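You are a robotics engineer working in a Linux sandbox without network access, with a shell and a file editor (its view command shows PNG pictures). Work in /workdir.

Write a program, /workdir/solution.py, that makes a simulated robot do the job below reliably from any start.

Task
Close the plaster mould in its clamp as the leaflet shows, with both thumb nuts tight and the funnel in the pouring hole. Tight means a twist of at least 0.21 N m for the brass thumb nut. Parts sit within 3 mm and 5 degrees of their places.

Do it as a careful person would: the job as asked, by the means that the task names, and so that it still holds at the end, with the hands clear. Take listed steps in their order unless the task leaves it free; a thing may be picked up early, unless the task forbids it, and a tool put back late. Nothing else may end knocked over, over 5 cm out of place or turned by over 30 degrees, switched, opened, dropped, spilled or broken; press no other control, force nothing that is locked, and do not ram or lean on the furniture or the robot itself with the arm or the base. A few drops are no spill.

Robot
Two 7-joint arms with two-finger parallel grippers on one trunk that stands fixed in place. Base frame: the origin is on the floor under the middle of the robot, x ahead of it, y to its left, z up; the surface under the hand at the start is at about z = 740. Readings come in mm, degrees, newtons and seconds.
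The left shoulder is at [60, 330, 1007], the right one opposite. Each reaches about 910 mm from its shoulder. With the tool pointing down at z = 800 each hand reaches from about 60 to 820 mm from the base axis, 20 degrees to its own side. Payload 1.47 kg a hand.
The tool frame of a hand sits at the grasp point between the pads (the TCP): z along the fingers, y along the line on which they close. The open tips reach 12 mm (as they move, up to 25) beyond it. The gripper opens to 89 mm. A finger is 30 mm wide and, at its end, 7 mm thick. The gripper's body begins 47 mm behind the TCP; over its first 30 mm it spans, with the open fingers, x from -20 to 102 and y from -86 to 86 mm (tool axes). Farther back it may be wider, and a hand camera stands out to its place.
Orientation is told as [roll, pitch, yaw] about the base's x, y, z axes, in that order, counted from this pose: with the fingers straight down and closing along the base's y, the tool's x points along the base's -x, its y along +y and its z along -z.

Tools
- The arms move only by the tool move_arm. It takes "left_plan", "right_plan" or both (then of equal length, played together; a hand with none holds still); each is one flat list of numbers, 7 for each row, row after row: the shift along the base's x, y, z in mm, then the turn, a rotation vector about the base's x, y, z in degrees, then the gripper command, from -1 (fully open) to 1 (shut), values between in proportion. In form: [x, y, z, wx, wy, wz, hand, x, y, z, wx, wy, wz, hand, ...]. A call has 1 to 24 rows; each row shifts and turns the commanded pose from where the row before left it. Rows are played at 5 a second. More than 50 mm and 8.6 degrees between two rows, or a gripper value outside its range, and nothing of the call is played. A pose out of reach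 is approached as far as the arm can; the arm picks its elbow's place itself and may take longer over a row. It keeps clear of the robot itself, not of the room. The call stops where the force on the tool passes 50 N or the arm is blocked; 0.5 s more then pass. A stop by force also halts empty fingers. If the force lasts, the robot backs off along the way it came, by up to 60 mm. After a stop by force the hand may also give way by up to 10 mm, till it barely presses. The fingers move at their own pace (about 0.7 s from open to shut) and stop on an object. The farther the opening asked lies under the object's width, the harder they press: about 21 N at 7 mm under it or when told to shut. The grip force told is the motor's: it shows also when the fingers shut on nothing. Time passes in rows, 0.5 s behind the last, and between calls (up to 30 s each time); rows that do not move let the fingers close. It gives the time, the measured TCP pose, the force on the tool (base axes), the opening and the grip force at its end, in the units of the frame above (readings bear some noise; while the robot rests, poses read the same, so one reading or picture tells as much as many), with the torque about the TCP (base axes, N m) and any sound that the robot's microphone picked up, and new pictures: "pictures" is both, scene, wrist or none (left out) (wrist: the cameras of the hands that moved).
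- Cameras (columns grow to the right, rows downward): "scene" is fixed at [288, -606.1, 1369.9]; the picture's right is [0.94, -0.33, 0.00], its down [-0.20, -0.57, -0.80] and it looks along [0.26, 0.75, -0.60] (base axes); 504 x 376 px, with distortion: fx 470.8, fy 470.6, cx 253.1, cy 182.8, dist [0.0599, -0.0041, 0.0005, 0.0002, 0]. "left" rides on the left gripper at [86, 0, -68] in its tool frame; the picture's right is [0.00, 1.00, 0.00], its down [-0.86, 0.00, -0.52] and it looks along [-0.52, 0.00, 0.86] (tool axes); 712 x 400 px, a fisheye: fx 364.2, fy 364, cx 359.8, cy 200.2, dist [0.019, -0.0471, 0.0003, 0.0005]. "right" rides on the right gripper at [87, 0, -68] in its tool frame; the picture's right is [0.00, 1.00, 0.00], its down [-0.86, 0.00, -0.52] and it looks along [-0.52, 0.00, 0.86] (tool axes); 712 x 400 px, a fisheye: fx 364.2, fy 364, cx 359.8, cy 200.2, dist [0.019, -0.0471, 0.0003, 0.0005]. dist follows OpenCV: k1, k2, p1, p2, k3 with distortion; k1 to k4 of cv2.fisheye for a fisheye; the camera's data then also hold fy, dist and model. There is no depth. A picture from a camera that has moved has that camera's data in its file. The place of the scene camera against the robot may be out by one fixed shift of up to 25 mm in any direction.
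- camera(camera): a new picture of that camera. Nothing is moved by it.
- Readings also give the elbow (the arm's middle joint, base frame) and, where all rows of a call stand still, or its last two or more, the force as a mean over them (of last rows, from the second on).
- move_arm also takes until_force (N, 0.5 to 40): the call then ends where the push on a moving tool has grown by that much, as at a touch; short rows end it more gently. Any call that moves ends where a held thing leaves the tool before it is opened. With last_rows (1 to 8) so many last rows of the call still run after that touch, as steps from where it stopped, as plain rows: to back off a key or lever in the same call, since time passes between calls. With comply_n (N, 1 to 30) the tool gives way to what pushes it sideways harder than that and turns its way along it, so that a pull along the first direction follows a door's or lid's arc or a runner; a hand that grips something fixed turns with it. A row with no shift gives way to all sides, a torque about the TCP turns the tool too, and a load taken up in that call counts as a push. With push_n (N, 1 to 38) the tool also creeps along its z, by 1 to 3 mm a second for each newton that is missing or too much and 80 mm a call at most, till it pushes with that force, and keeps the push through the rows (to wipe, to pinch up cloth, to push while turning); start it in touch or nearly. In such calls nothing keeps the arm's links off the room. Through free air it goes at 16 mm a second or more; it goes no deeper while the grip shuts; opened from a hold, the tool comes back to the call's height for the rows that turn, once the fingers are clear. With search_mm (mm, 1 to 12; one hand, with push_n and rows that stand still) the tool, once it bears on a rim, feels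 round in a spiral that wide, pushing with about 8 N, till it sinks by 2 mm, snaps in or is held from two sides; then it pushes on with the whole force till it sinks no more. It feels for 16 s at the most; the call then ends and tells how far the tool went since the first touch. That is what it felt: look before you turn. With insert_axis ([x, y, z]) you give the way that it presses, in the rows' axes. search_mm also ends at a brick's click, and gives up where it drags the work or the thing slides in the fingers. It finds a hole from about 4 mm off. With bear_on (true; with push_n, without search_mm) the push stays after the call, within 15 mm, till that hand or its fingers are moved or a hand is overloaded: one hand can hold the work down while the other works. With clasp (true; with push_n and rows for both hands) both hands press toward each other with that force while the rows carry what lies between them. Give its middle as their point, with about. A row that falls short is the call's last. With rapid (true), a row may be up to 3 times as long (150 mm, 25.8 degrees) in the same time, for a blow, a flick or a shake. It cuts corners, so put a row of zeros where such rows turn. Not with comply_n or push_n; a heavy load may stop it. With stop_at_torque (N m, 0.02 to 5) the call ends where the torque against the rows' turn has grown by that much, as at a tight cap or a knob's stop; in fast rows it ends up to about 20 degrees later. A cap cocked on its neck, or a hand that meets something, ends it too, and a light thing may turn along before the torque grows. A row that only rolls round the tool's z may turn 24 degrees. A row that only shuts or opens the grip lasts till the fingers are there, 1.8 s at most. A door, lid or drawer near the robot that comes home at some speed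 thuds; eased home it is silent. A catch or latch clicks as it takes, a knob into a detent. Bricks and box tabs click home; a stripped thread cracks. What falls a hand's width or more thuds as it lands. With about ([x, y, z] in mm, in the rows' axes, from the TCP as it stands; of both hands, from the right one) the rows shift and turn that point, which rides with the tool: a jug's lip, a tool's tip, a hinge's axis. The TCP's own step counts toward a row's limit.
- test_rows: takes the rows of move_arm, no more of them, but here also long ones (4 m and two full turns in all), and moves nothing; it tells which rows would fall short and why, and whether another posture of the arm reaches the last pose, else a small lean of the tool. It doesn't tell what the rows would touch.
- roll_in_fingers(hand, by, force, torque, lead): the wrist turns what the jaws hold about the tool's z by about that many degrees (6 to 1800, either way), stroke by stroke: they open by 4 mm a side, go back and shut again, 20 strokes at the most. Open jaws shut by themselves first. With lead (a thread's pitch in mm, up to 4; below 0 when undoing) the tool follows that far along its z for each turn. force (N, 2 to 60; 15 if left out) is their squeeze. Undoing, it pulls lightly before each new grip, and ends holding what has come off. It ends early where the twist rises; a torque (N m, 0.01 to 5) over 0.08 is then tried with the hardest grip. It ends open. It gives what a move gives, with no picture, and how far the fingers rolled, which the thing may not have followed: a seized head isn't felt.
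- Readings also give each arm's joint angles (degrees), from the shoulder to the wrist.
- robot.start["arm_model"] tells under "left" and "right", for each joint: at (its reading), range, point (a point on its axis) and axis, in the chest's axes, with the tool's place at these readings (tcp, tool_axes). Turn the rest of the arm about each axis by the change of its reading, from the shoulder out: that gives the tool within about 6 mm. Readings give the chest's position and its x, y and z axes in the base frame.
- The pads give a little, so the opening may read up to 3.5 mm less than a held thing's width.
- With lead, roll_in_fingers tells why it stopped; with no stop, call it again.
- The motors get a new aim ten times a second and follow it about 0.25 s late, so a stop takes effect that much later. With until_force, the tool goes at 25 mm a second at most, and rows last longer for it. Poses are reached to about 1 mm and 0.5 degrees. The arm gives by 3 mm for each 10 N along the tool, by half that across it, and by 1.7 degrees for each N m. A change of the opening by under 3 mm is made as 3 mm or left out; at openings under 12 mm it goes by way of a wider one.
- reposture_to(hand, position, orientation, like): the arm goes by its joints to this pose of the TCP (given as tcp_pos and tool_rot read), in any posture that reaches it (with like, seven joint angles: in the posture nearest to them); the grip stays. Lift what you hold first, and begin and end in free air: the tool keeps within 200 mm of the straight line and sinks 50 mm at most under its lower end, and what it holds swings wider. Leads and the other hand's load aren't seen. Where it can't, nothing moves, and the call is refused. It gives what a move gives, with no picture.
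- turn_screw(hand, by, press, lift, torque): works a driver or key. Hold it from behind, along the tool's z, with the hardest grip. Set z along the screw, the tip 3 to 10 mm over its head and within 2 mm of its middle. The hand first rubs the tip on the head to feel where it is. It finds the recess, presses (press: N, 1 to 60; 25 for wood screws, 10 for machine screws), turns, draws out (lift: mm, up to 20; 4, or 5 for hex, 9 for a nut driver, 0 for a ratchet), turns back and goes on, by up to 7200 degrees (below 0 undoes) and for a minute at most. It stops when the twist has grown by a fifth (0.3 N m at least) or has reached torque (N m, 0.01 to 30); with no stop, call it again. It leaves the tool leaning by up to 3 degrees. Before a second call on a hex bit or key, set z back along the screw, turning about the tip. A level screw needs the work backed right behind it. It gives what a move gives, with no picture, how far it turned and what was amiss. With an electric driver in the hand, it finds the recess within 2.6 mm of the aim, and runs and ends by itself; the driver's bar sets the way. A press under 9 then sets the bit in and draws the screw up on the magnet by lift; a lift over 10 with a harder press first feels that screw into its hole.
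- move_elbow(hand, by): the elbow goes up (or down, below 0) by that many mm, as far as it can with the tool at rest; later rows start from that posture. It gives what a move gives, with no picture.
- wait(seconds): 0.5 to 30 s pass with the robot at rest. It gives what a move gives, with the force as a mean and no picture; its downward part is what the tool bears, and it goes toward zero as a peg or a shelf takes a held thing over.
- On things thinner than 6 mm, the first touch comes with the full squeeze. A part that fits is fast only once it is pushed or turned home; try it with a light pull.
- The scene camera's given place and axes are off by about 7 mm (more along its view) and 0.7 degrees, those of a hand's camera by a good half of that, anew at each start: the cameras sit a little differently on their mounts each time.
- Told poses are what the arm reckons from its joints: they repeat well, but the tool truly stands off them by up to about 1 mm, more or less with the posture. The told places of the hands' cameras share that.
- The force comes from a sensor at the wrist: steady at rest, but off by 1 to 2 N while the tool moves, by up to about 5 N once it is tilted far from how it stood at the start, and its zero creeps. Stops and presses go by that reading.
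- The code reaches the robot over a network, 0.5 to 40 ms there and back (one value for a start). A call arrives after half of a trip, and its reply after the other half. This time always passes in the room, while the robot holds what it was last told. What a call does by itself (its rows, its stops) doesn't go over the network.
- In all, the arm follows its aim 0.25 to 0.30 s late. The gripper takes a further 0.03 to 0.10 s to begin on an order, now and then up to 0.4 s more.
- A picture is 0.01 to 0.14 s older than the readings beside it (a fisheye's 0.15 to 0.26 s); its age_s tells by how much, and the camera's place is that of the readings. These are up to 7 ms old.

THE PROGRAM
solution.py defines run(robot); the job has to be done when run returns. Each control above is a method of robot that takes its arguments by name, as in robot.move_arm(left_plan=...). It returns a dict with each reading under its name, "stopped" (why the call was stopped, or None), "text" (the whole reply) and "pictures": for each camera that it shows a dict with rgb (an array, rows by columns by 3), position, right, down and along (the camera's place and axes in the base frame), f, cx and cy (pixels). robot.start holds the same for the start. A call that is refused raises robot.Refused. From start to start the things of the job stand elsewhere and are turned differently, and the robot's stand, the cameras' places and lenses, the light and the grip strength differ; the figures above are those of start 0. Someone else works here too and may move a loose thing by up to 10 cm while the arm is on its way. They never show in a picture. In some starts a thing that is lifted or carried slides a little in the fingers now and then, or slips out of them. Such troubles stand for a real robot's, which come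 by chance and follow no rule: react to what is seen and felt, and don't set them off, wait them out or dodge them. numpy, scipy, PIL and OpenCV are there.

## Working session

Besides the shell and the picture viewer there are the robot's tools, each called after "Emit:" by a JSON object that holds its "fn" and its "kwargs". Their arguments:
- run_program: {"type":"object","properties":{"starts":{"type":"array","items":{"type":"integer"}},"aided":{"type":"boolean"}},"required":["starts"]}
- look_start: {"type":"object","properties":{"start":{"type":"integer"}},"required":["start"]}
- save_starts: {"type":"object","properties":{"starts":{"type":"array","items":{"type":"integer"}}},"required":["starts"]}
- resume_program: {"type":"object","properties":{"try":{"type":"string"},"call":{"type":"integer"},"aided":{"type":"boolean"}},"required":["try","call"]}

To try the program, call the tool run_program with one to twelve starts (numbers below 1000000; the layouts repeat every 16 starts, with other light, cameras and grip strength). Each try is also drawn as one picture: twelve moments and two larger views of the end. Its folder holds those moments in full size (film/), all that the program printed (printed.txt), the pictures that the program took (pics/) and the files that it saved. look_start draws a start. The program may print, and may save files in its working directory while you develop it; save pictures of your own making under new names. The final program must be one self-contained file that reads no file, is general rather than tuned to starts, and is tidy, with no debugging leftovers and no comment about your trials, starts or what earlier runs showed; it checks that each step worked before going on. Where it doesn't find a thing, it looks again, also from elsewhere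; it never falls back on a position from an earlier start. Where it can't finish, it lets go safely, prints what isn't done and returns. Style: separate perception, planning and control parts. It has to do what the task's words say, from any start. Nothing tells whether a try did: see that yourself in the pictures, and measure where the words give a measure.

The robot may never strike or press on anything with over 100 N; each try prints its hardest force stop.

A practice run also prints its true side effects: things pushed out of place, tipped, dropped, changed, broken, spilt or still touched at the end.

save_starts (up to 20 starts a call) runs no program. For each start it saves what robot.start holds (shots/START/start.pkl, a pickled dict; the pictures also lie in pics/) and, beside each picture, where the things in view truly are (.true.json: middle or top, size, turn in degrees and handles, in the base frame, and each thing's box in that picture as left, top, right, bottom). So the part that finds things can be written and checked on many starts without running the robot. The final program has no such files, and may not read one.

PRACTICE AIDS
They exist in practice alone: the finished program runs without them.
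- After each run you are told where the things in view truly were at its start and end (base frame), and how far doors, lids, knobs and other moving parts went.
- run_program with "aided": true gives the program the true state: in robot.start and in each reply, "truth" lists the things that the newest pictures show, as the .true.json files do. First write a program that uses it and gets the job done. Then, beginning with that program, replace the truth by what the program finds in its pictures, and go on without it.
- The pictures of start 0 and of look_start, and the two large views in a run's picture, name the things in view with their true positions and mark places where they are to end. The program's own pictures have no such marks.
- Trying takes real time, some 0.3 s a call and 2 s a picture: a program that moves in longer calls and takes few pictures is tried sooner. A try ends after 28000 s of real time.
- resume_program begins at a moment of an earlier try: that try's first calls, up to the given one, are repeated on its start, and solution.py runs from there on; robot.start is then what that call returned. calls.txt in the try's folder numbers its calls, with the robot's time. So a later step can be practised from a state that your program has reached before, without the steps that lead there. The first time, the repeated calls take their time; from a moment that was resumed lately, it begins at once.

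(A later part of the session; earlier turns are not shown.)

```bash
cd /workdir/dev; cat p2_percep.py
```

```text
# ======================================================================================
# Perception
# ======================================================================================

TABLE = 740.0
MAT_COLOUR = np.float32([0.93, 1.0, 1.07])


def told_pose(picture):
    pose = shift(*picture["position"])
    pose[:3, :3] = Rotation.from_matrix(np.array([picture[axis] for axis in ("right", "down", "along")]).T).as_matrix()
    return pose


class Camera:
    """A hand camera: its lens, its told mount, and the corrections that calibration finds."""

    def __init__(self, picture, tool):
        self.focal = np.array([picture["f"], picture.get("fy", picture["f"])])
        self.centre = np.array([picture["cx"], picture["cy"]])
        self.distortion = np.array(picture["dist"][:4], float)
        self.mount = inverse(tool) @ told_pose(picture)
        self.correction = np.eye(4)
        self.gains = np.ones(3, np.float32)

    def project(self, points):
        """Pixels of points given in the camera's own axes."""
        radius = np.hypot(points[..., 0], points[..., 1]) + 1e-9
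        angle = np.minimum(np.arctan2(radius, points[..., 2]), 1.3)
        bent = angle * np.polyval(np.r_[self.distortion[::-1], 1.0], angle ** 2)
        return points[..., :2] * (bent / radius)[..., None] * self.focal + self.centre

    def balance(self, rgb):
        """Take the colour cast from a picture that shows mostly mat."""
        rows, columns = rgb.shape[:2]
        middle = cv2.blur(np.float32(rgb), (5, 5))[:rows * 6 // 10, columns // 5:-columns // 5].reshape(-1, 3)
        cast = np.median(middle / (middle[:, 1:2] + 1e-3), axis=0)
        self.gains = np.float32(MAT_COLOUR / cast)


class View:
    """One picture of a hand camera."""

    def __init__(self, camera, picture, opening, datum):
        self.camera, self.opening = camera, opening
        self.told = shift(z=datum) @ told_pose(picture)
        self.image = np.float32(picture["rgb"]) * camera.gains

    @property
    def tool(self):
        return self.told @ inverse(self.camera.mount)

    @property
    def pose(self):
        return self.told @ self.camera.correction

    @property
    def eye(self):
        return self.pose[:3, 3]

    def project(self, points):
        return self.camera.project(apply(inverse(self.pose), points))

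    def contains(self, pixels, margin=4):
        rows, columns = self.image.shape[:2]
        inside = np.all((pixels >= margin) & (pixels < (columns - margin, rows - margin)), axis=-1)
        return inside & (np.linalg.norm((pixels - self.camera.centre) / self.camera.focal, axis=-1) < 0.97)

    def sample(self, pixels, image=None, mode=cv2.INTER_LINEAR):
        return cv2.remap(self.image if image is None else image, np.float32(pixels), None, mode)

    def hides(self, points, others=()):
        """Which points lie behind the fingers or behind the given things."""
        boxes = [(self.tool, low, high) for low, high in finger_boxes(self.opening + 1.5)]
        boxes += [(thing.pose, solid.min(axis=0) - 0.7, solid.max(axis=0) + 0.7)
                  for thing in others for solid in thing.shape.solids]
        hidden = np.zeros(len(points), bool)
        for pose, low, high in boxes:
            eye = apply(inverse(pose), self.eye)
            rays = apply(inverse(pose), points) - eye + 1e-9
            first, second = (np.array(low) - eye) / rays, (np.array(high) - eye) / rays
            enter, leave = np.minimum(first, second).max(axis=1), np.maximum(first, second).min(axis=1)
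            hidden |= (enter < leave) & (enter < 0.985) & (leave > 0)
        return hidden

    def cover(self, solids, margin):
        """Mask of the pixels that convex solids take up, grown by a margin in pixels."""
        mask = np.zeros(self.image.shape[:2], np.uint8)
        for solid in solids:
            loop = outline(solid, self.eye)
            fine = np.linspace(loop, np.roll(loop, -1, axis=0), 6, endpoint=False, axis=1).reshape(-1, 3)
            cv2.fillPoly(mask, [np.int32(self.project(fine).round())], 1)
        return cv2.dilate(mask, disc(margin)) > 0

    def finger_cover(self):
        return self.cover([apply(self.tool, corners(*box)) for box in finger_boxes(self.opening)], 12)


def disc(radius):
    return cv2.getStructuringElement(cv2.MORPH_ELLIPSE, (2 * int(radius) + 1,) * 2)


# ---- Fitting a part's edges to pictures


@dataclass
class Trace:
    """Edge points of a part, and where one picture shows them."""

    points: np.ndarray
    pixels: np.ndarray
    normals: np.ndarray
    found: np.ndarray

    def misses(self, camera, relative):
        return np.sum((camera.project(apply(relative, self.points)) - self.pixels) * self.normals, axis=1)


def trace_edges(view, shape, relative, reach, others):
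    """Search across each visible edge, `reach` pixels each way; `relative` is the pose in the camera."""
    edges = shape.edges(inverse(relative)[:3, 3])
    points = edges[:, :3]
    pixels, ahead, foot = (view.camera.project(apply(relative, at)) for at in
                           (points, points + 0.1 * edges[:, 3:6], points - edges[:, 9:] * Z))
    along = unit(ahead - pixels)
    normals = np.c_[-along[:, 1], along[:, 0]]
    wall = np.sum((foot - pixels) * normals, axis=1)
    keep = view.contains(pixels) & ~((wall > 0.5) & (wall < 4.0))
    keep &= ~view.hides(apply(view.pose @ relative, points), others)
    if not keep.any():
        return Trace(points[keep], pixels[keep], normals[keep], keep[keep])
    edges, pixels, along, normals = edges[keep], pixels[keep], along[keep], normals[keep]

    steps = np.arange(-reach - 2.5, reach + 2.6, 0.5)
    across = pixels[:, None] + normals[:, None] * steps[:, None]
    colours = sum(view.sample(across + side * along[:, None], mode=cv2.INTER_CUBIC) for side in (-1, 0, 1)) / 3
    fall = -2 * ndimage.gaussian_filter1d(np.einsum("nsc,nc->ns", colours, edges[:, 6:9]), 1.6, axis=1, order=1)
    peaks = (fall[:, 1:-1] >= fall[:, :-2]) & (fall[:, 1:-1] > fall[:, 2:]) & (np.abs(steps[1:-1]) <= reach)
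    merit = np.where(peaks, fall[:, 1:-1] * (1 - 0.4 * (steps[1:-1] / reach) ** 2), 0)
    rows, best = np.arange(len(edges)), merit.argmax(axis=1) + 1
    before, peak, after = (fall[rows, best + k] for k in (-1, 0, 1))
    place = steps[best] + np.clip(0.25 * (before - after) / np.minimum(before - 2 * peak + after, -1e-6), -0.5, 0.5)
    return Trace(edges[:, :3], pixels + normals * place[:, None], normals, merit.max(axis=1) > 4.0)


def solve_edges(shape, views, relative, slack, reaches, others=(), tolerance=1.0):
    """Find the numbers for which `relative(numbers, view)` lays the part's edges on the pictures.

    `slack` is each number's expected size. Returns them, the share of the visible edge
    points that the pictures confirm, and how many these are.
    """
    slack = np.asarray(slack, float)
    free = np.flatnonzero(slack)
    numbers = np.zeros(len(slack))
    for reach in reaches:
        traces = [trace_edges(view, shape, relative(numbers, view), reach, others) for view in views]
        if sum(trace.found.sum() for trace in traces) < 10:
            return numbers, 0.0, 0
        found = np.concatenate([trace.found for trace in traces])

        def misses(at):
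            return np.concatenate([trace.misses(view.camera, relative(at, view)) for trace, view in zip(traces, views)])

        miss = misses(numbers)
        slopes = np.stack([(misses(numbers + 0.01 * np.eye(len(slack))[k]) - miss) / 0.01 for k in free], axis=1)
        step = np.zeros(len(free))
        for spread in np.array([0.6, 0.4, 0.3, 0.2, 0.2]) * reach:
            weights = found / (1 + ((miss + slopes @ step) / spread) ** 2) ** 2
            normal = slopes.T @ (slopes * weights[:, None]) + np.diag(slack[free] ** -2.0)
            step = -np.linalg.solve(normal, slopes.T @ (weights * miss) + numbers[free] / slack[free] ** 2)
        numbers[free] += step
    confirmed = found & (np.abs(misses(numbers)) < tolerance)
    return numbers, confirmed.mean(), int(confirmed.sum())


@dataclass
class Fit:
    pose: np.ndarray
    support: float
    count: int

    def good(self, support=0.6):
        return self.support >= support and self.count >= 20


def fit_pose(shape, pose, views, slack, reaches=(8, 5, 3, 2, 2), others=(), axes=None, tolerance=1.0):
    """Refine a pose; `slack` is in the given axes (the base's by default) about the part's middle."""
    frame = placed(np.eye(4) if axes is None else axes, apply(pose, shape.height / 2 * Z))
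    local = inverse(frame) @ pose
    sights = {view: inverse(view.pose) @ frame for view in views}
    numbers, support, count = solve_edges(shape, views, lambda at, view: sights[view] @ nudge(at) @ local,
                                          slack, reaches, others, tolerance)
    return Fit(frame @ nudge(numbers) @ local, support, count)


def fit_resting(thing, views, height_slack=0.0, **options):
    """Refine the place of a thing that rests on something level."""
    spins = not thing.shape.turned or abs(thing.pose[2, 2]) < 0.99
    return fit_pose(thing.shape, thing.pose, views, (10, 10, height_slack, 0, 0, 10 * spins), **options)


def fit_held(load, view):
    """Refine a held part's pose in the tool; it may have slid or turned between the fingers."""
    shape, pose = load.shape.squeezed(view.opening), view.tool @ load.pose
    options = dict(axes=view.tool, tolerance=1.5)
    fit = fit_pose(shape, pose, [view], (0.3, 0.1, 1, 0.1, 0.3, 0.3), **options)
    slid = fit_pose(shape, pose, [view], (3, 0.1, 3, 0.1, 4, 0.3), (20, 14, 8, 5, 3, 2, 2), **options)
    if slid.support > fit.support + 0.08:
        fit = slid
    return Fit(inverse(view.tool) @ fit.pose, fit.support, fit.count)


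def calibrate(camera, views, base):
    """Correct a camera's mount from pictures of the base, whose height has to be known."""
    starts = {view: inverse(view.pose) @ base.pose for view in views}
    numbers, support, count = solve_edges(
        BASE, views, lambda at, view: inverse(nudge(at[:6])) @ starts[view] @ nudge(at[6:]),
        (8, 8, 8, 1, 1, 1, 10, 10, 0, 0.02, 0.02, 5), (24, 16, 10, 6, 4, 2, 2), tolerance=1.5)
    fit = Fit(base.pose @ nudge(numbers[6:]), support, count)
    if fit.good():
        camera.correction = camera.correction @ nudge(numbers[:6])
    return fit


def centre_on_fingers(view):
    """Shift a camera's correction so that the shut fingertips, seen against the plate, lie on the tool's axis."""
    across, back = np.meshgrid(np.arange(-12, 12.01, 0.05), np.arange(2, 7))
    points = np.dstack([np.full(across.shape, FINGER_HALF_WIDTH), across, tip_reach(0) - back])
    profile = view.sample(view.project(apply(view.tool, points)), mode=cv2.INTER_CUBIC).mean(axis=(0, 2))
    slope = ndimage.gaussian_filter1d(profile, 5, order=1)
    error = (across[0, slope.argmin()] + across[0, slope.argmax()]) / 2
    if abs(error) < 1.5:
        view.camera.correction = inverse(view.told) @ shift(*-error * view.tool[:3, 1]) @ view.pose


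# ---- Finding things on the table

CELL = 1.5
AREA_LOW, AREA_HIGH = np.array([240.0, -480.0]), np.array([930.0, 480.0])
GRID = np.stack(np.meshgrid(*(np.arange(low, high, CELL) for low, high in zip(AREA_LOW, AREA_HIGH)),
                            indexing="ij"), axis=-1)


def cells_of(points):
    """Fractional (row, column) on the table's grid."""
    return (points[..., :2] - AREA_LOW) / CELL


def paint(grid, cells, value):
    """Fill the convex hull of the given (row, column) points."""
    hull = cv2.convexHull(np.int32(cells[:, ::-1] * 16))
    cv2.fillConvexPoly(grid, hull, value, shift=4)
    return grid


def colour_evidence(image):
    """For each colour class, how much each pixel looks like it: from -1 to 1."""
    red, green, blue = cv2.split(cv2.GaussianBlur(image, (0, 0), 0.8))
    total = red + green + blue + 30
    warmth, blueness = (green - blue) / total, (blue - red) / total
    grey = cv2.morphologyEx(green, cv2.MORPH_OPEN, disc(2))
    mat = np.percentile(grey[:len(grey) * 6 // 10], 40)
    evidence = {"warm": (warmth - 0.04) / 0.025,
                "yellow": (warmth - 0.11) / 0.04,
                "blue": (blueness - 0.13) / 0.05,
                "pink": ((red - green) / total - 2 * np.maximum(warmth, 0) - 0.03) / 0.025}
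    coloured = np.clip(np.max(list(evidence.values()), axis=0), -1, 1)
    evidence["light"] = 2 * np.log2((grey + 1) / (mat + 1)) - 1.1 - (coloured + 1)
    evidence["any"] = np.maximum(coloured, np.minimum(evidence["light"], (0.03 - blueness) / 0.015))
    return {name: np.float32(np.clip(value, -1, 1)) for name, value in evidence.items()}


class Survey:
    """Pictures of the table from several places, laid out on a level plane just above it."""

    level = TABLE + 9

    def __init__(self, views):
        self.views = views
        self.layers, self.sees = [], []
        plane = np.dstack([GRID, np.full(GRID.shape[:2], self.level)])
        for view in views:
            pixels = view.project(plane)
            sees = view.contains(pixels) & (view.sample(pixels, np.float32(view.finger_cover())) == 0)
            sees &= np.linalg.norm(plane - view.eye, axis=-1) < 2.0 * (view.eye[2] - self.level)
            self.sees.append(sees)
            self.layers.append({name: view.sample(pixels, value) * sees
                                for name, value in colour_evidence(view.image).items()})
        self.coverage = np.float32(np.sum(self.sees, axis=0))

    def shadow(self, solid, view):
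        """Where a solid's vertices fall on the plane, as one view sees them."""
        rays = solid - view.eye
        return cells_of(view.eye + rays * ((self.level - view.eye[2]) / rays[:, 2:]))

    def mean(self, colour):
        return sum(layer[colour] for layer in self.layers) / np.maximum(self.coverage, 1)

    def explain(self, thing):
        """Leave the pixels that show this thing out of further searches."""
        for view, layer in zip(self.views, self.layers):
            mask = np.zeros(GRID.shape[:2], np.uint8)
            for solid in thing.solids():
                paint(mask, self.shadow(solid, view), 1)
            mask = cv2.dilate(mask, disc(2)) > 0
            for evidence in layer.values():
                evidence[mask] = np.minimum(evidence[mask], 0)

    def watchers(self, point):
        row, column = np.clip(cells_of(point).astype(int), 0, np.array(GRID.shape[:2]) - 1)
        return [k for k, sees in enumerate(self.sees) if sees[row, column]]

    def match(self, shape, pose, span):
        """Slide a pose by up to `span` cells to where the part's shadows best match its colour."""
        middle = apply(pose, shape.height / 2 * Z)
        centre = cells_of(middle).round().astype(int)
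        half = int((np.hypot(shape.length, shape.width) / 2 + shape.height + 8) / CELL)
        solids = Thing(shape, pose).solids()[:None if shape.turned else 1]
        watchers = self.watchers(middle)
        score = np.zeros((2 * span + 1,) * 2, np.float32)
        for k in watchers:
            inside = np.zeros((2 * half + 1,) * 2, np.uint8)
            for solid in solids:
                paint(inside, self.shadow(solid, self.views[k]) - centre + half, 1)
            around = cv2.dilate(inside, disc(4)) - cv2.dilate(inside, disc(1))
            kernel = np.float32(inside / max(inside.sum(), 1) - around / max(around.sum(), 1))
            window = cv2.getRectSubPix(self.layers[k][shape.colour], (2 * (half + span) + 1,) * 2,
                                       (float(centre[1]), float(centre[0])))
            score += cv2.matchTemplate(window, kernel, cv2.TM_CCORR)
        best = np.array(np.unravel_index(score.argmax(), score.shape))
        return score.max() / max(2 * len(watchers), 1), shift(*(best - span) * CELL) @ pose

    def seeds(self, shape):
        """Middles of the tiles that hold enough of the part's colour, and the span to search."""
        span = 14 if shape.turned else 28
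        coloured = np.float32(self.mean(shape.colour) > 0.3)
        size = max(3, int(0.5 * shape.width / CELL))
        solid = cv2.blur(coloured, (size, size)) > 0.6
        tiles = np.unique(np.argwhere(solid) // (2 * span), axis=0)
        return AREA_LOW + (2 * tiles + 1) * span * CELL, span

    def candidates(self, shape, rest):
        """Likely poses of a part in one way of resting, the best first."""
        upright = shape.turned and abs(rest[2, 2]) > 0.99
        yaws = [0] if upright else np.arange(0, 360 if shape is FUNNEL else 180, 15 if shape.turned else 10)
        rest = shift(*-apply(rest, shape.height / 2 * Z)[:2]) @ rest
        seeds, span = self.seeds(shape)
        found = []
        for seed in seeds:
            score, pose = max((self.match(shape, shift(*seed, TABLE) @ turn(Z, yaw) @ rest, span)
                               for yaw in yaws), key=lambda item: item[0])
            if score > 0.3:
                found.append((score, pose))
        return sorted(found, key=lambda item: -item[0])

    def nearest(self, point):
        """The views that show a point best."""
        views = (self.views[k] for k in self.watchers(point))
        return sorted(views, key=lambda view: np.linalg.norm(view.eye - point))[:5]

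    def confirm(self, shape, pose, others):
        """Fit a candidate's edges in the nearest views and rate it from 0 to 1."""
        thing = Thing(shape, pose)
        reaches = (4, 3, 2) if shape.turned else (14, 10, 6, 4, 3)
        fit = fit_resting(thing, self.nearest(thing.middle()), reaches=reaches, others=others, tolerance=1.8)
        return np.sqrt(fit.support * max(self.match(shape, fit.pose, 0)[0], 0)), fit.pose

    def find(self, shape, others=(), least=0.52):
        """The best instance of a part among the pixels not yet explained, or None."""
        best, thing = least, None
        for tilt in shape.tilts:
            for _, pose in self.candidates(shape, lying(shape, tilt))[:4]:
                rating, pose = self.confirm(shape, pose, others)
                if rating > best:
                    best, thing = rating, Thing(shape, pose)
            if best > 0.9:
                break
        return thing

    def clutter(self):
        """Heights above the table of whatever is left unexplained; unseen ground counts as taken."""
        votes = sum(np.float32(layer["any"] > 0) for layer in self.layers)
        taken = cv2.morphologyEx(np.uint8((votes >= 0.75 * self.coverage) & (votes > 0)), cv2.MORPH_OPEN, disc(2))
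        labels, count = ndimage.label(ndimage.binary_fill_holes(taken))
        light = self.mean("light") > 0
        heights = np.float32(self.coverage == 0) * 20
        for label in range(1, count + 1):
            patch = labels == label
            inward = cv2.distanceTransform(np.uint8(patch | (self.coverage == 0)), cv2.DIST_L2, 3) * CELL
            leaning_card = patch.sum() * CELL ** 2 > 8000 and light[patch].mean() > 0.5
            heights[patch] = np.minimum(1.6 * inward[patch] + (12 if leaning_card else 70), 280 if leaning_card else 150)
        return heights


def refind(thing, view, others):
    """Search for a thing around its last place, and fit it there."""
    survey = Survey([view])
    for other in others:
        survey.explain(other)
    _, pose = survey.match(thing.shape, thing.pose, 10)
    height_slack = 0.0 if thing.shape.turned else 1.5
    return fit_resting(Thing(thing.shape, pose), [view], height_slack, others=others, tolerance=1.5)


class Scene:
    """What is known of the table: the base, the parts fitted to it, loose parts and clutter."""

    def __init__(self):
        self.base = None
        self.fitted = {}
        self.loose = []
        self.clutter = np.zeros(GRID.shape[:2], np.float32)

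    def riders(self, without=None):
        return [Thing(slot.shape, self.base.pose @ pose) for slot, pose in self.fitted.items() if slot is not without]

    def things(self, without=None):
        return [thing for thing in (self.base, *self.riders(), *self.loose) if thing is not without]

    def vacancies(self):
        return [slot for step in STEPS for slot in step if slot not in self.fitted]

    def seat(self, slot):
        """Where a part has to go, given how its guide really lies."""
        for other, pose in self.fitted.items():
            if other.shape is slot.guide:
                return self.base.pose @ pose @ inverse(other.pose) @ slot.pose
        return self.base.pose @ slot.pose

    def refit(self, views, guide=None, held=()):
        """Refine the poses of the base and of one fitted part from close views; returns whether the base was seen."""
        fit = fit_resting(self.base, views, 1.5, others=[*self.things(self.base), *held], tolerance=1.5)
        if not fit.good(0.6):
            return False
        self.base.pose = fit.pose
        for slot, rider in zip(self.fitted, self.riders()):
            if slot.shape is guide:
                fit = fit_resting(rider, views, others=[*self.riders(slot), *held], reaches=(5, 3, 2, 2), tolerance=1.5)
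                if fit.good(0.7):
                    self.fitted[slot] = inverse(self.base.pose) @ fit.pose
        return True

    def review(self, slot, views, height=0.0, support=0.6):
        """Note whether a part is seen in its slot, where it should stand at some height over its seat."""
        seat = self.base.pose @ slot.pose
        fit = fit_pose(slot.shape, shift(z=height) @ seat, views, (2, 2, 3, 3, 3, 0 if slot.shape.turned else 3),
                       others=[self.base, *self.riders(slot)], tolerance=1.5)
        error = apply(inverse(seat), apply(fit.pose, slot.shape.height / 2 * Z)) - slot.shape.height / 2 * Z
        lean = angle_between(fit.pose[:3, 2], Z)
        level = lean < (4.5 if slot.shape.turned else 1.8)
        low = -3.0 < error[2] < (NUT_START + 1.8 if slot.shape is NUT else 2.0)
        if not (fit.good(support) and np.hypot(*error[:2]) < 2.5 and level and low):
            self.fitted.pop(slot, None)
            return False
        self.fitted[slot] = shift(*error[:2], error[2] if slot.shape is NUT else 0.0) @ slot.pose
        return True

    def height(self, slot):
        """How far a fitted part stands over its seat."""
        return self.fitted[slot][2, 3] - slot.z if slot in self.fitted else 0.0

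    def update(self, survey):
        """Find everything anew in a survey; returns whether the base was seen."""
        self.loose = []
        if not self.refit(survey.nearest(self.base.middle())):
            return False
        views = survey.nearest(self.base.middle())
        vacant = self.vacancies()
        for slot in next((step for step in STEPS if set(step) & set(vacant)), STEPS[-1]):
            self.review(slot, views, self.height(slot))
        for thing in self.things():
            survey.explain(thing)
        wanted = [slot.shape for slot in self.vacancies()] + [HOLDER]
        for shape in sorted(wanted, key=lambda shape: (shape.turned, shape is HOLDER, -shape.width)):
            thing = survey.find(shape, self.things())
            if thing:
                self.loose.append(thing)
                survey.explain(thing)
        self.clutter = survey.clutter()
        return True
```

```bash
cd /workdir/dev; cat p3_plan.py
```

```text
# ======================================================================================
# Planning
# ======================================================================================

REACH, WRIST_LENGTH = 724.0, 247.0


class Chain:
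    """The kinematics of one arm, solved for postures with the elbow up."""

    def __init__(self, start, side):
        model = start["arm_model"][side]
        chest = shift(*start["chest position"])
        chest[:3, :3] = np.array(start["chest axes"]).T
        self.home, self.limits = np.array(model["at"]), np.array(model["range"])
        self.points = apply(chest, model["point"])
        self.axes = unit(np.array(model["axis"]) @ chest[:3, :3].T)
        tool = shift(*model["tcp"])
        tool[:3, :3] = Rotation.from_matrix(np.array(model["tool_axes"]).T).as_matrix()
        self.tool = chest @ tool
        self.shoulder = self.points[0]
        self.outward = np.sign(self.shoulder[1])

    def forward(self, joints):
        """The tool's pose, and a point and the axis of each joint."""
        spins = Rotation.from_rotvec(self.axes * (joints - self.home)[:, None], degrees=True).as_matrix()
        pose, points, axes = np.eye(4), np.empty((7, 3)), np.empty((7, 3))
        for k, (spin, point) in enumerate(zip(spins, self.points)):
            points[k], axes[k] = pose[:3, :3] @ point + pose[:3, 3], pose[:3, :3] @ self.axes[k]
            pose[:3, :3] = pose[:3, :3] @ spin
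            pose[:3, 3] = points[k] - pose[:3, :3] @ point
        return pose @ self.tool, points, axes

    def spans(self, tool, margin=0.0):
        return np.linalg.norm(apply(tool, -WRIST_LENGTH * Z) - self.shoulder) < REACH - margin

    def solve(self, goal):
        """Joint angles for a tool pose, or None where it is not comfortably within reach."""
        if not self.spans(goal):
            return None
        wrist = apply(goal, -WRIST_LENGTH * Z) - self.shoulder
        joints = np.array([-self.outward * np.degrees(np.arctan2(wrist[1], wrist[0])), 30, 0, 85, 0, 65, 0])
        pose, _, axes = self.forward(joints)
        twist = Rotation.from_matrix(goal[:3, :3] @ pose[:3, :3].T).as_quat(canonical=True)
        joints[6] = np.degrees(2 * np.arctan2(twist[:3] @ axes[6], twist[3]))
        for _ in range(25):
            pose, points, axes = self.forward(joints)
            error = np.r_[offset(pose, goal), -joints[2]] * (1, 1, 1, 3.5, 3.5, 3.5, 3.5)
            if np.abs(error).max() < 0.2:
                joints[6] = (joints[6] + 180) % 360 - 180
                inside = np.all((joints > self.limits[:, 0] + 7) & (joints < self.limits[:, 1] - 7))
                free = points[4, 2] > TABLE + 110 and np.hypot(*points[4, :2]) > 300
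                return joints if inside and free and joints[3] > 32 and joints[5] > 12 else None
            slopes = np.vstack([np.radians(np.cross(axes, pose[:3, 3] - points).T), 3.5 * axes.T, 3.5 * np.eye(7)[2]])
            step = np.linalg.solve(slopes.T @ slopes + 0.005 * np.eye(7), slopes.T @ error)
            joints = joints + step * min(1.0, 25 / np.abs(step).max())
        return None

    def overhead(self, pose):
        """A pose at travel height over the given one, drawn toward the shoulder if its reach is short."""
        high = raised(pose, gripper_skin(30.0), TRAVEL_HEIGHT)
        inward = unit((self.shoulder - pose[:3, 3]) * (1, 1, 0))
        while high[2, 3] > pose[2, 3] and not self.spans(high, 1.0):
            high = shift(*2 * inward) @ high
        return high

    @staticmethod
    def strain(joints):
        """A cost for postures near the wrist's end stops or with the arm nearly straight."""
        return (max(abs(joints[6]) - 140, 0) / 15) ** 2 + (max(55 - joints[3], 0) / 15) ** 2 + (joints[4] / 100) ** 2

    def swing(self, joints, goal_joints):
        """The tool's poses while all joints turn evenly."""
        return [self.forward(between)[0] for between in np.linspace(joints, goal_joints, 16)]

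    def sweep(self, start, joints, goal, goal_joints):
        """Poses on the straight line to the goal, turned as the joints would turn the tool."""
        count = int(max(np.linalg.norm(goal[:3, 3] - start[:3, 3]) / 15, np.abs(goal_joints - joints).max() / 5)) + 1
        first, last = (offset(self.forward(q)[0], pose)[3:] for q, pose in ((joints, start), (goal_joints, goal)))
        poses = []
        for share in np.arange(1, count + 1) / count:
            pose = turn(first + share * (last - first)) @ self.forward(joints + share * (goal_joints - joints))[0]
            poses.append(placed(pose, start[:3, 3] + share * (goal[:3, 3] - start[:3, 3])))
        return poses


def box_skin(low, high, spacing):
    axes = [np.linspace(a, b, int(np.ceil((b - a) / spacing)) + 1) for a, b in zip(low, high)]
    points = np.stack(np.meshgrid(*axes), axis=-1).reshape(-1, 3)
    return points[np.any(np.isclose(points, low) | np.isclose(points, high), axis=1)]


@functools.lru_cache
def gripper_skin(*openings):
    """Points on the gripper's surface, with the fingers at each of the given openings."""
    skins = [box_skin(low, high, 4.0 if high[2] > 0 else 7.0) for width in openings for low, high in finger_boxes(width)]
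    return np.vstack(skins + [box_skin(low, high, 8.0 if high[2] > -60 else 18.0) for low, high in BODY_BOXES])


def part_skin(shape):
    vertices = np.vstack(shape.solids)
    return vertices if shape.turned else box_skin(vertices.min(axis=0), vertices.max(axis=0), 6.0)


class Terrain:
    """How high the things on the table stand, for keeping clear of them."""

    MARGINS = (1, 2, 3, 5, 8)
    COSTS = (np.inf, 20.0, 6.0, 1.5, 0.4, 0.0)

    def __init__(self, clutter, things):
        self.heights = clutter.copy()
        for solid in (solid for thing in things for solid in thing.solids()):
            top = paint(np.zeros_like(clutter), cells_of(solid), float(solid[:, 2].max() - TABLE))
            np.maximum(self.heights, top, out=self.heights)
        self.grown = [cv2.dilate(self.heights, disc(margin)) for margin in self.MARGINS]

    def headroom(self, points, level=-1):
        """The least height of the points above the things within a margin around them."""
        rows, columns = np.clip(cells_of(points).round().astype(int), 0, np.array(self.heights.shape) - 1).T
        return (points[:, 2] - TABLE - self.grown[level][rows, columns]).min()

    def crowding(self, points):
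        """A cost for how close the points come to things beside them; infinite if they touch."""
        level = 0
        while level < len(self.MARGINS) and self.headroom(points, level) > 0.9:
            level += 1
        return self.COSTS[level]

    def skirt(self, tool, skin):
        """The tool's pose, drawn up and back until the given points on it pass over everything."""
        for _ in range(25):
            if self.headroom(apply(tool, skin)) > 5:
                break
            tool = shift(x=-8, z=5) @ tool
        return tool

    def free_spots(self, radius):
        room = cv2.distanceTransform(np.uint8(self.heights == 0), cv2.DIST_L2, 5) * CELL
        return GRID[::16, ::16][room[::16, ::16] > radius]


# ---- Choosing how to take a part and where to put it

CARRY_HEIGHT = TABLE + STUD_TOP + 12
TRAVEL_HEIGHT = TABLE + 135
FINGER_ROOM = 11.0

# For each part: the height on its axis at which it is pinched, and how much lower the fingertips go.
PINCHES = {BLUE: (12, 8.5), PINK: (12, 8), BAR: (6, 4), PIN: (22, 5), NUT: (10, 6.5), FUNNEL: (35, 9)}


@dataclass
class Goal:
    """A pose for a part: in a slot, or else on the table."""

    pose: np.ndarray
    slot: object
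    cost: float


@dataclass
class Move:
    """One pick and place. `grip` is the tool in the part's frame; without a slot, the goal is on the table."""

    side: str
    thing: Thing
    pick: np.ndarray
    grip: np.ndarray
    goal: np.ndarray
    slot: object
    cost: float


def equivalents(shape, pose):
    """Poses that look the same as the given one and keep the part's y axis level."""
    tilted = abs(pose[2, 2]) < 0.99
    poses = [pose @ turn(Z, spin) for spin in range(0, 360, 15 if shape.turned and not tilted else 180)]
    if shape is PIN and tilted:
        poses += [other @ shift(z=PIN.height) @ turn(Y, 180) for other in poses]
    return poses


def aligned(shape, seat, pose):
    """The seat, turned about its own axis as near to the given pose as the part's symmetry allows."""
    local = inverse(seat) @ pose
    spin = np.degrees(np.arctan2(local[1, 0] - local[0, 1], local[0, 0] + local[1, 1]))
    return seat @ turn(Z, spin if shape.turned else 180 * round(spin / 180))


def pinch_pose(shape, pose, pitch, slide, roll):
    """The tool's pose for a grip across the part's y axis, and the tool in the part's frame once it is shut."""
    height, depth = PINCHES[shape]
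    pinch = apply(pose, (slide, 0, height))
    depth = min(depth, pinch[2] - min(apply(pose, solid)[:, 2].min() for solid in shape.solids) - 1.6)
    if slide and shape is BLUE:
        depth -= 3.0
    across = unit(pose[:3, 1] * (1, 1, 0))
    frame = placed(np.eye(4), pinch)
    frame[:3, :3] = np.array([np.cross(across, Z), across, Z]).T
    tool = turn(Y, pitch) @ TOOL_DOWN
    side = 1 if pitch > 0 else -1
    corner = apply(tool, (-side * FINGER_HALF_WIDTH, 0, tip_reach(shape.width)))
    slope = np.tan(np.radians(max(abs(pitch), 0.01)))
    chord = min(depth / slope, 2 * FINGER_HALF_WIDTH / np.hypot(1, slope)) - depth * slope
    lift = (shape.width / 2 + FINGER_ROOM) * np.sin(np.radians(abs(roll)))
    tool = placed(tool, np.array([side * chord / 2, 0, lift - depth]) - corner)
    return frame @ turn(X, roll) @ tool, inverse(pose) @ frame @ tool


def tilt_of(tool):
    return angle_between(tool[:3, 2], -Z)


def raised(tool, skin, height):
    """The tool's pose lifted until the given points on it are at least at that height."""
    return shift(z=max(0.0, height - apply(tool, skin)[:, 2].min())) @ tool


class Planner:
    """Finds the arm, the grip and the goal for moving one thing."""

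    STAGING_COST = 14.0
    MOST_TILT = 60.0
    PITCHES = (0, 10, -10, 20, -20, 30, -30, 45, -45, 56, -56)

    def __init__(self, chains, scene, thing):
        self.chains, self.thing, self.shape = chains, thing, thing.shape
        self.terrain = Terrain(scene.clutter, scene.things(thing))
        self.skin = gripper_skin(self.shape.width, self.shape.width + FINGER_ROOM)

    def pose_cost(self, side, tool, rise):
        """The cost of coming straight down to a tool pose from `rise` mm above it."""
        chain = self.chains[side]
        outward = chain.outward * tool[1, 3]
        if outward < -170 or not chain.spans(tool):
            return np.inf
        cost = self.terrain.crowding(apply(tool, self.skin))
        for pose in (shift(z=rise) @ tool, tool):
            joints = chain.solve(pose) if cost < np.inf else None
            if joints is None:
                return np.inf
        return cost + chain.strain(joints) + max(0.0, -outward) / 100

    def grips(self, pose):
        """Ways to take the thing, each with its least cost, the cheapest first."""
        slides, rolls = ((0,), (0,)) if self.shape.turned else ((0, 18, -18), (0, 4, -4))
        options = [(abs(pitch) / 7 + abs(slide) / 5 + abs(roll), *pinch_pose(self.shape, same, pitch, slide, roll))
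                   for same in equivalents(self.shape, pose)
                   for pitch, slide, roll in itertools.product(self.PITCHES, slides, rolls)]
        return sorted(options, key=lambda option: option[0])

    def variants(self, goals):
        return [Goal(same, goal.slot, goal.cost) for goal in goals for same in equivalents(self.shape, goal.pose)]

    def best_goal(self, side, grip, goals, bound=np.inf):
        """The cheapest goal for a part held in a certain way, with its full cost."""
        best = Goal(None, None, bound)
        tools = np.array([goal.pose for goal in goals]).reshape(-1, 4, 4) @ grip
        tilts = np.degrees(np.arccos(np.clip(-tools[:, 2, 2], -1, 1)))
        leasts = np.array([goal.cost for goal in goals]) + tilts / 7
        for k in np.argsort(leasts, kind="stable"):
            goal = goals[k]
            if leasts[k] < best.cost and tilts[k] < (1 if goal.slot and self.shape is NUT else self.MOST_TILT):
                cost = leasts[k] + self.pose_cost(side, tools[k], max(CARRY_HEIGHT - goal.pose[2, 3], 20))
                best = Goal(goal.pose, goal.slot, cost) if cost < best.cost else best
        return best

    def best_move(self, pose, goals, bound):
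        """The cheapest move from a pose to one of the goals, or None if all cost more than the bound."""
        best, places, goals = None, {}, self.variants(goals)
        floor = min((goal.cost for goal in goals), default=np.inf)
        for least, pick, grip in self.grips(pose):
            for side in self.chains:
                key = side, tuple(grip.round(2).ravel() + 0.0)
                if least + (places[key].cost if key in places else floor) >= bound:
                    continue
                cost = least + self.pose_cost(side, pick, CARRY_HEIGHT - TABLE)
                if cost + floor < bound and key not in places:
                    places[key] = self.best_goal(side, grip, goals, bound)
                if key in places and cost + places[key].cost < bound and places[key].pose is not None:
                    bound = cost + places[key].cost
                    best = Move(side, self.thing, pick, grip, places[key].pose, places[key].slot, bound)
        return best

    def stages(self, tilt, yaws):
        """Goals on free parts of the table that both arms reach."""
        spots = self.terrain.free_spots(self.shape.length / 2 + 32)
        spots = spots[spots[:, 0] > 350]
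        farthest = np.max([np.linalg.norm(spots - chain.shoulder[:2], axis=1) for chain in self.chains.values()], axis=0)
        costs = np.abs(farthest - 610) / 40 + np.abs(spots[:, 1]) / 100
        chosen = []
        for k in np.argsort(costs):
            if len(chosen) < 6 and all(np.linalg.norm(spots[k] - spots[other]) > 70 for other in chosen):
                chosen.append(k)
        rest = lying(self.shape, tilt)
        return [Goal(shift(*spots[k], TABLE) @ turn(Z, yaw) @ rest, None, self.STAGING_COST + costs[k])
                for k in chosen for yaw in yaws]

    def next_move(self, seats, bound):
        """A move straight to one of the seats, or else one that brings the thing nearer to that."""
        pose = self.thing.pose
        upright = self.stages(0, (0,) if self.shape.turned else (0, 45, 90, 135))
        move = self.best_move(pose, seats + upright, bound)
        if move or pose[2, 2] > 0.99 or not self.shape.turned:
            return move
        goals = []
        for goal in self.stages(self.shape.tilts[1], range(0, 180 if self.shape is PIN else 360, 30)):
            onward = self.best_move(goal.pose, upright, min([goal.cost for goal in goals] + [60]) + 3)
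            goals += [Goal(goal.pose, None, onward.cost)] if onward else []
        return self.best_move(pose, goals, bound) or self.best_move(pose, self.stages(180, (0,)), bound)


def plan_step(chains, scene, slots):
    """The best next move toward filling one of the slots, or None."""
    seats = [Goal(scene.seat(slot), slot, 0.0) for slot in slots]
    best = None
    for thing in scene.loose:
        if thing.shape is slots[0].shape:
            best = Planner(chains, scene, thing).next_move(seats, best.cost if best else 100.0) or best
    return best


def plan_set_down(chains, scene, side, load, pose):
    """A goal on the table for a held part that now has the given pose, or None."""
    planner = Planner(chains, scene, Thing(load.shape, pose))
    tilt = min(load.shape.tilts, key=lambda tilt: abs(tilt - angle_between(pose[:3, 2], Z)))
    goals = planner.variants(planner.stages(tilt, range(0, 360, 30)))
    return planner.best_goal(side, inverse(load.pose), goals).pose


def plan_nut_grip(scene, slot, yaw):
    """The tool's pose for turning a nut on its stud, at some yaw against the base."""
    nut = scene.base.pose @ shift(z=max(scene.height(slot), 0.0) + 0.5) @ slot.pose @ turn(Z, yaw)
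    return pinch_pose(NUT, nut, 0, 0, 0)[0]
```

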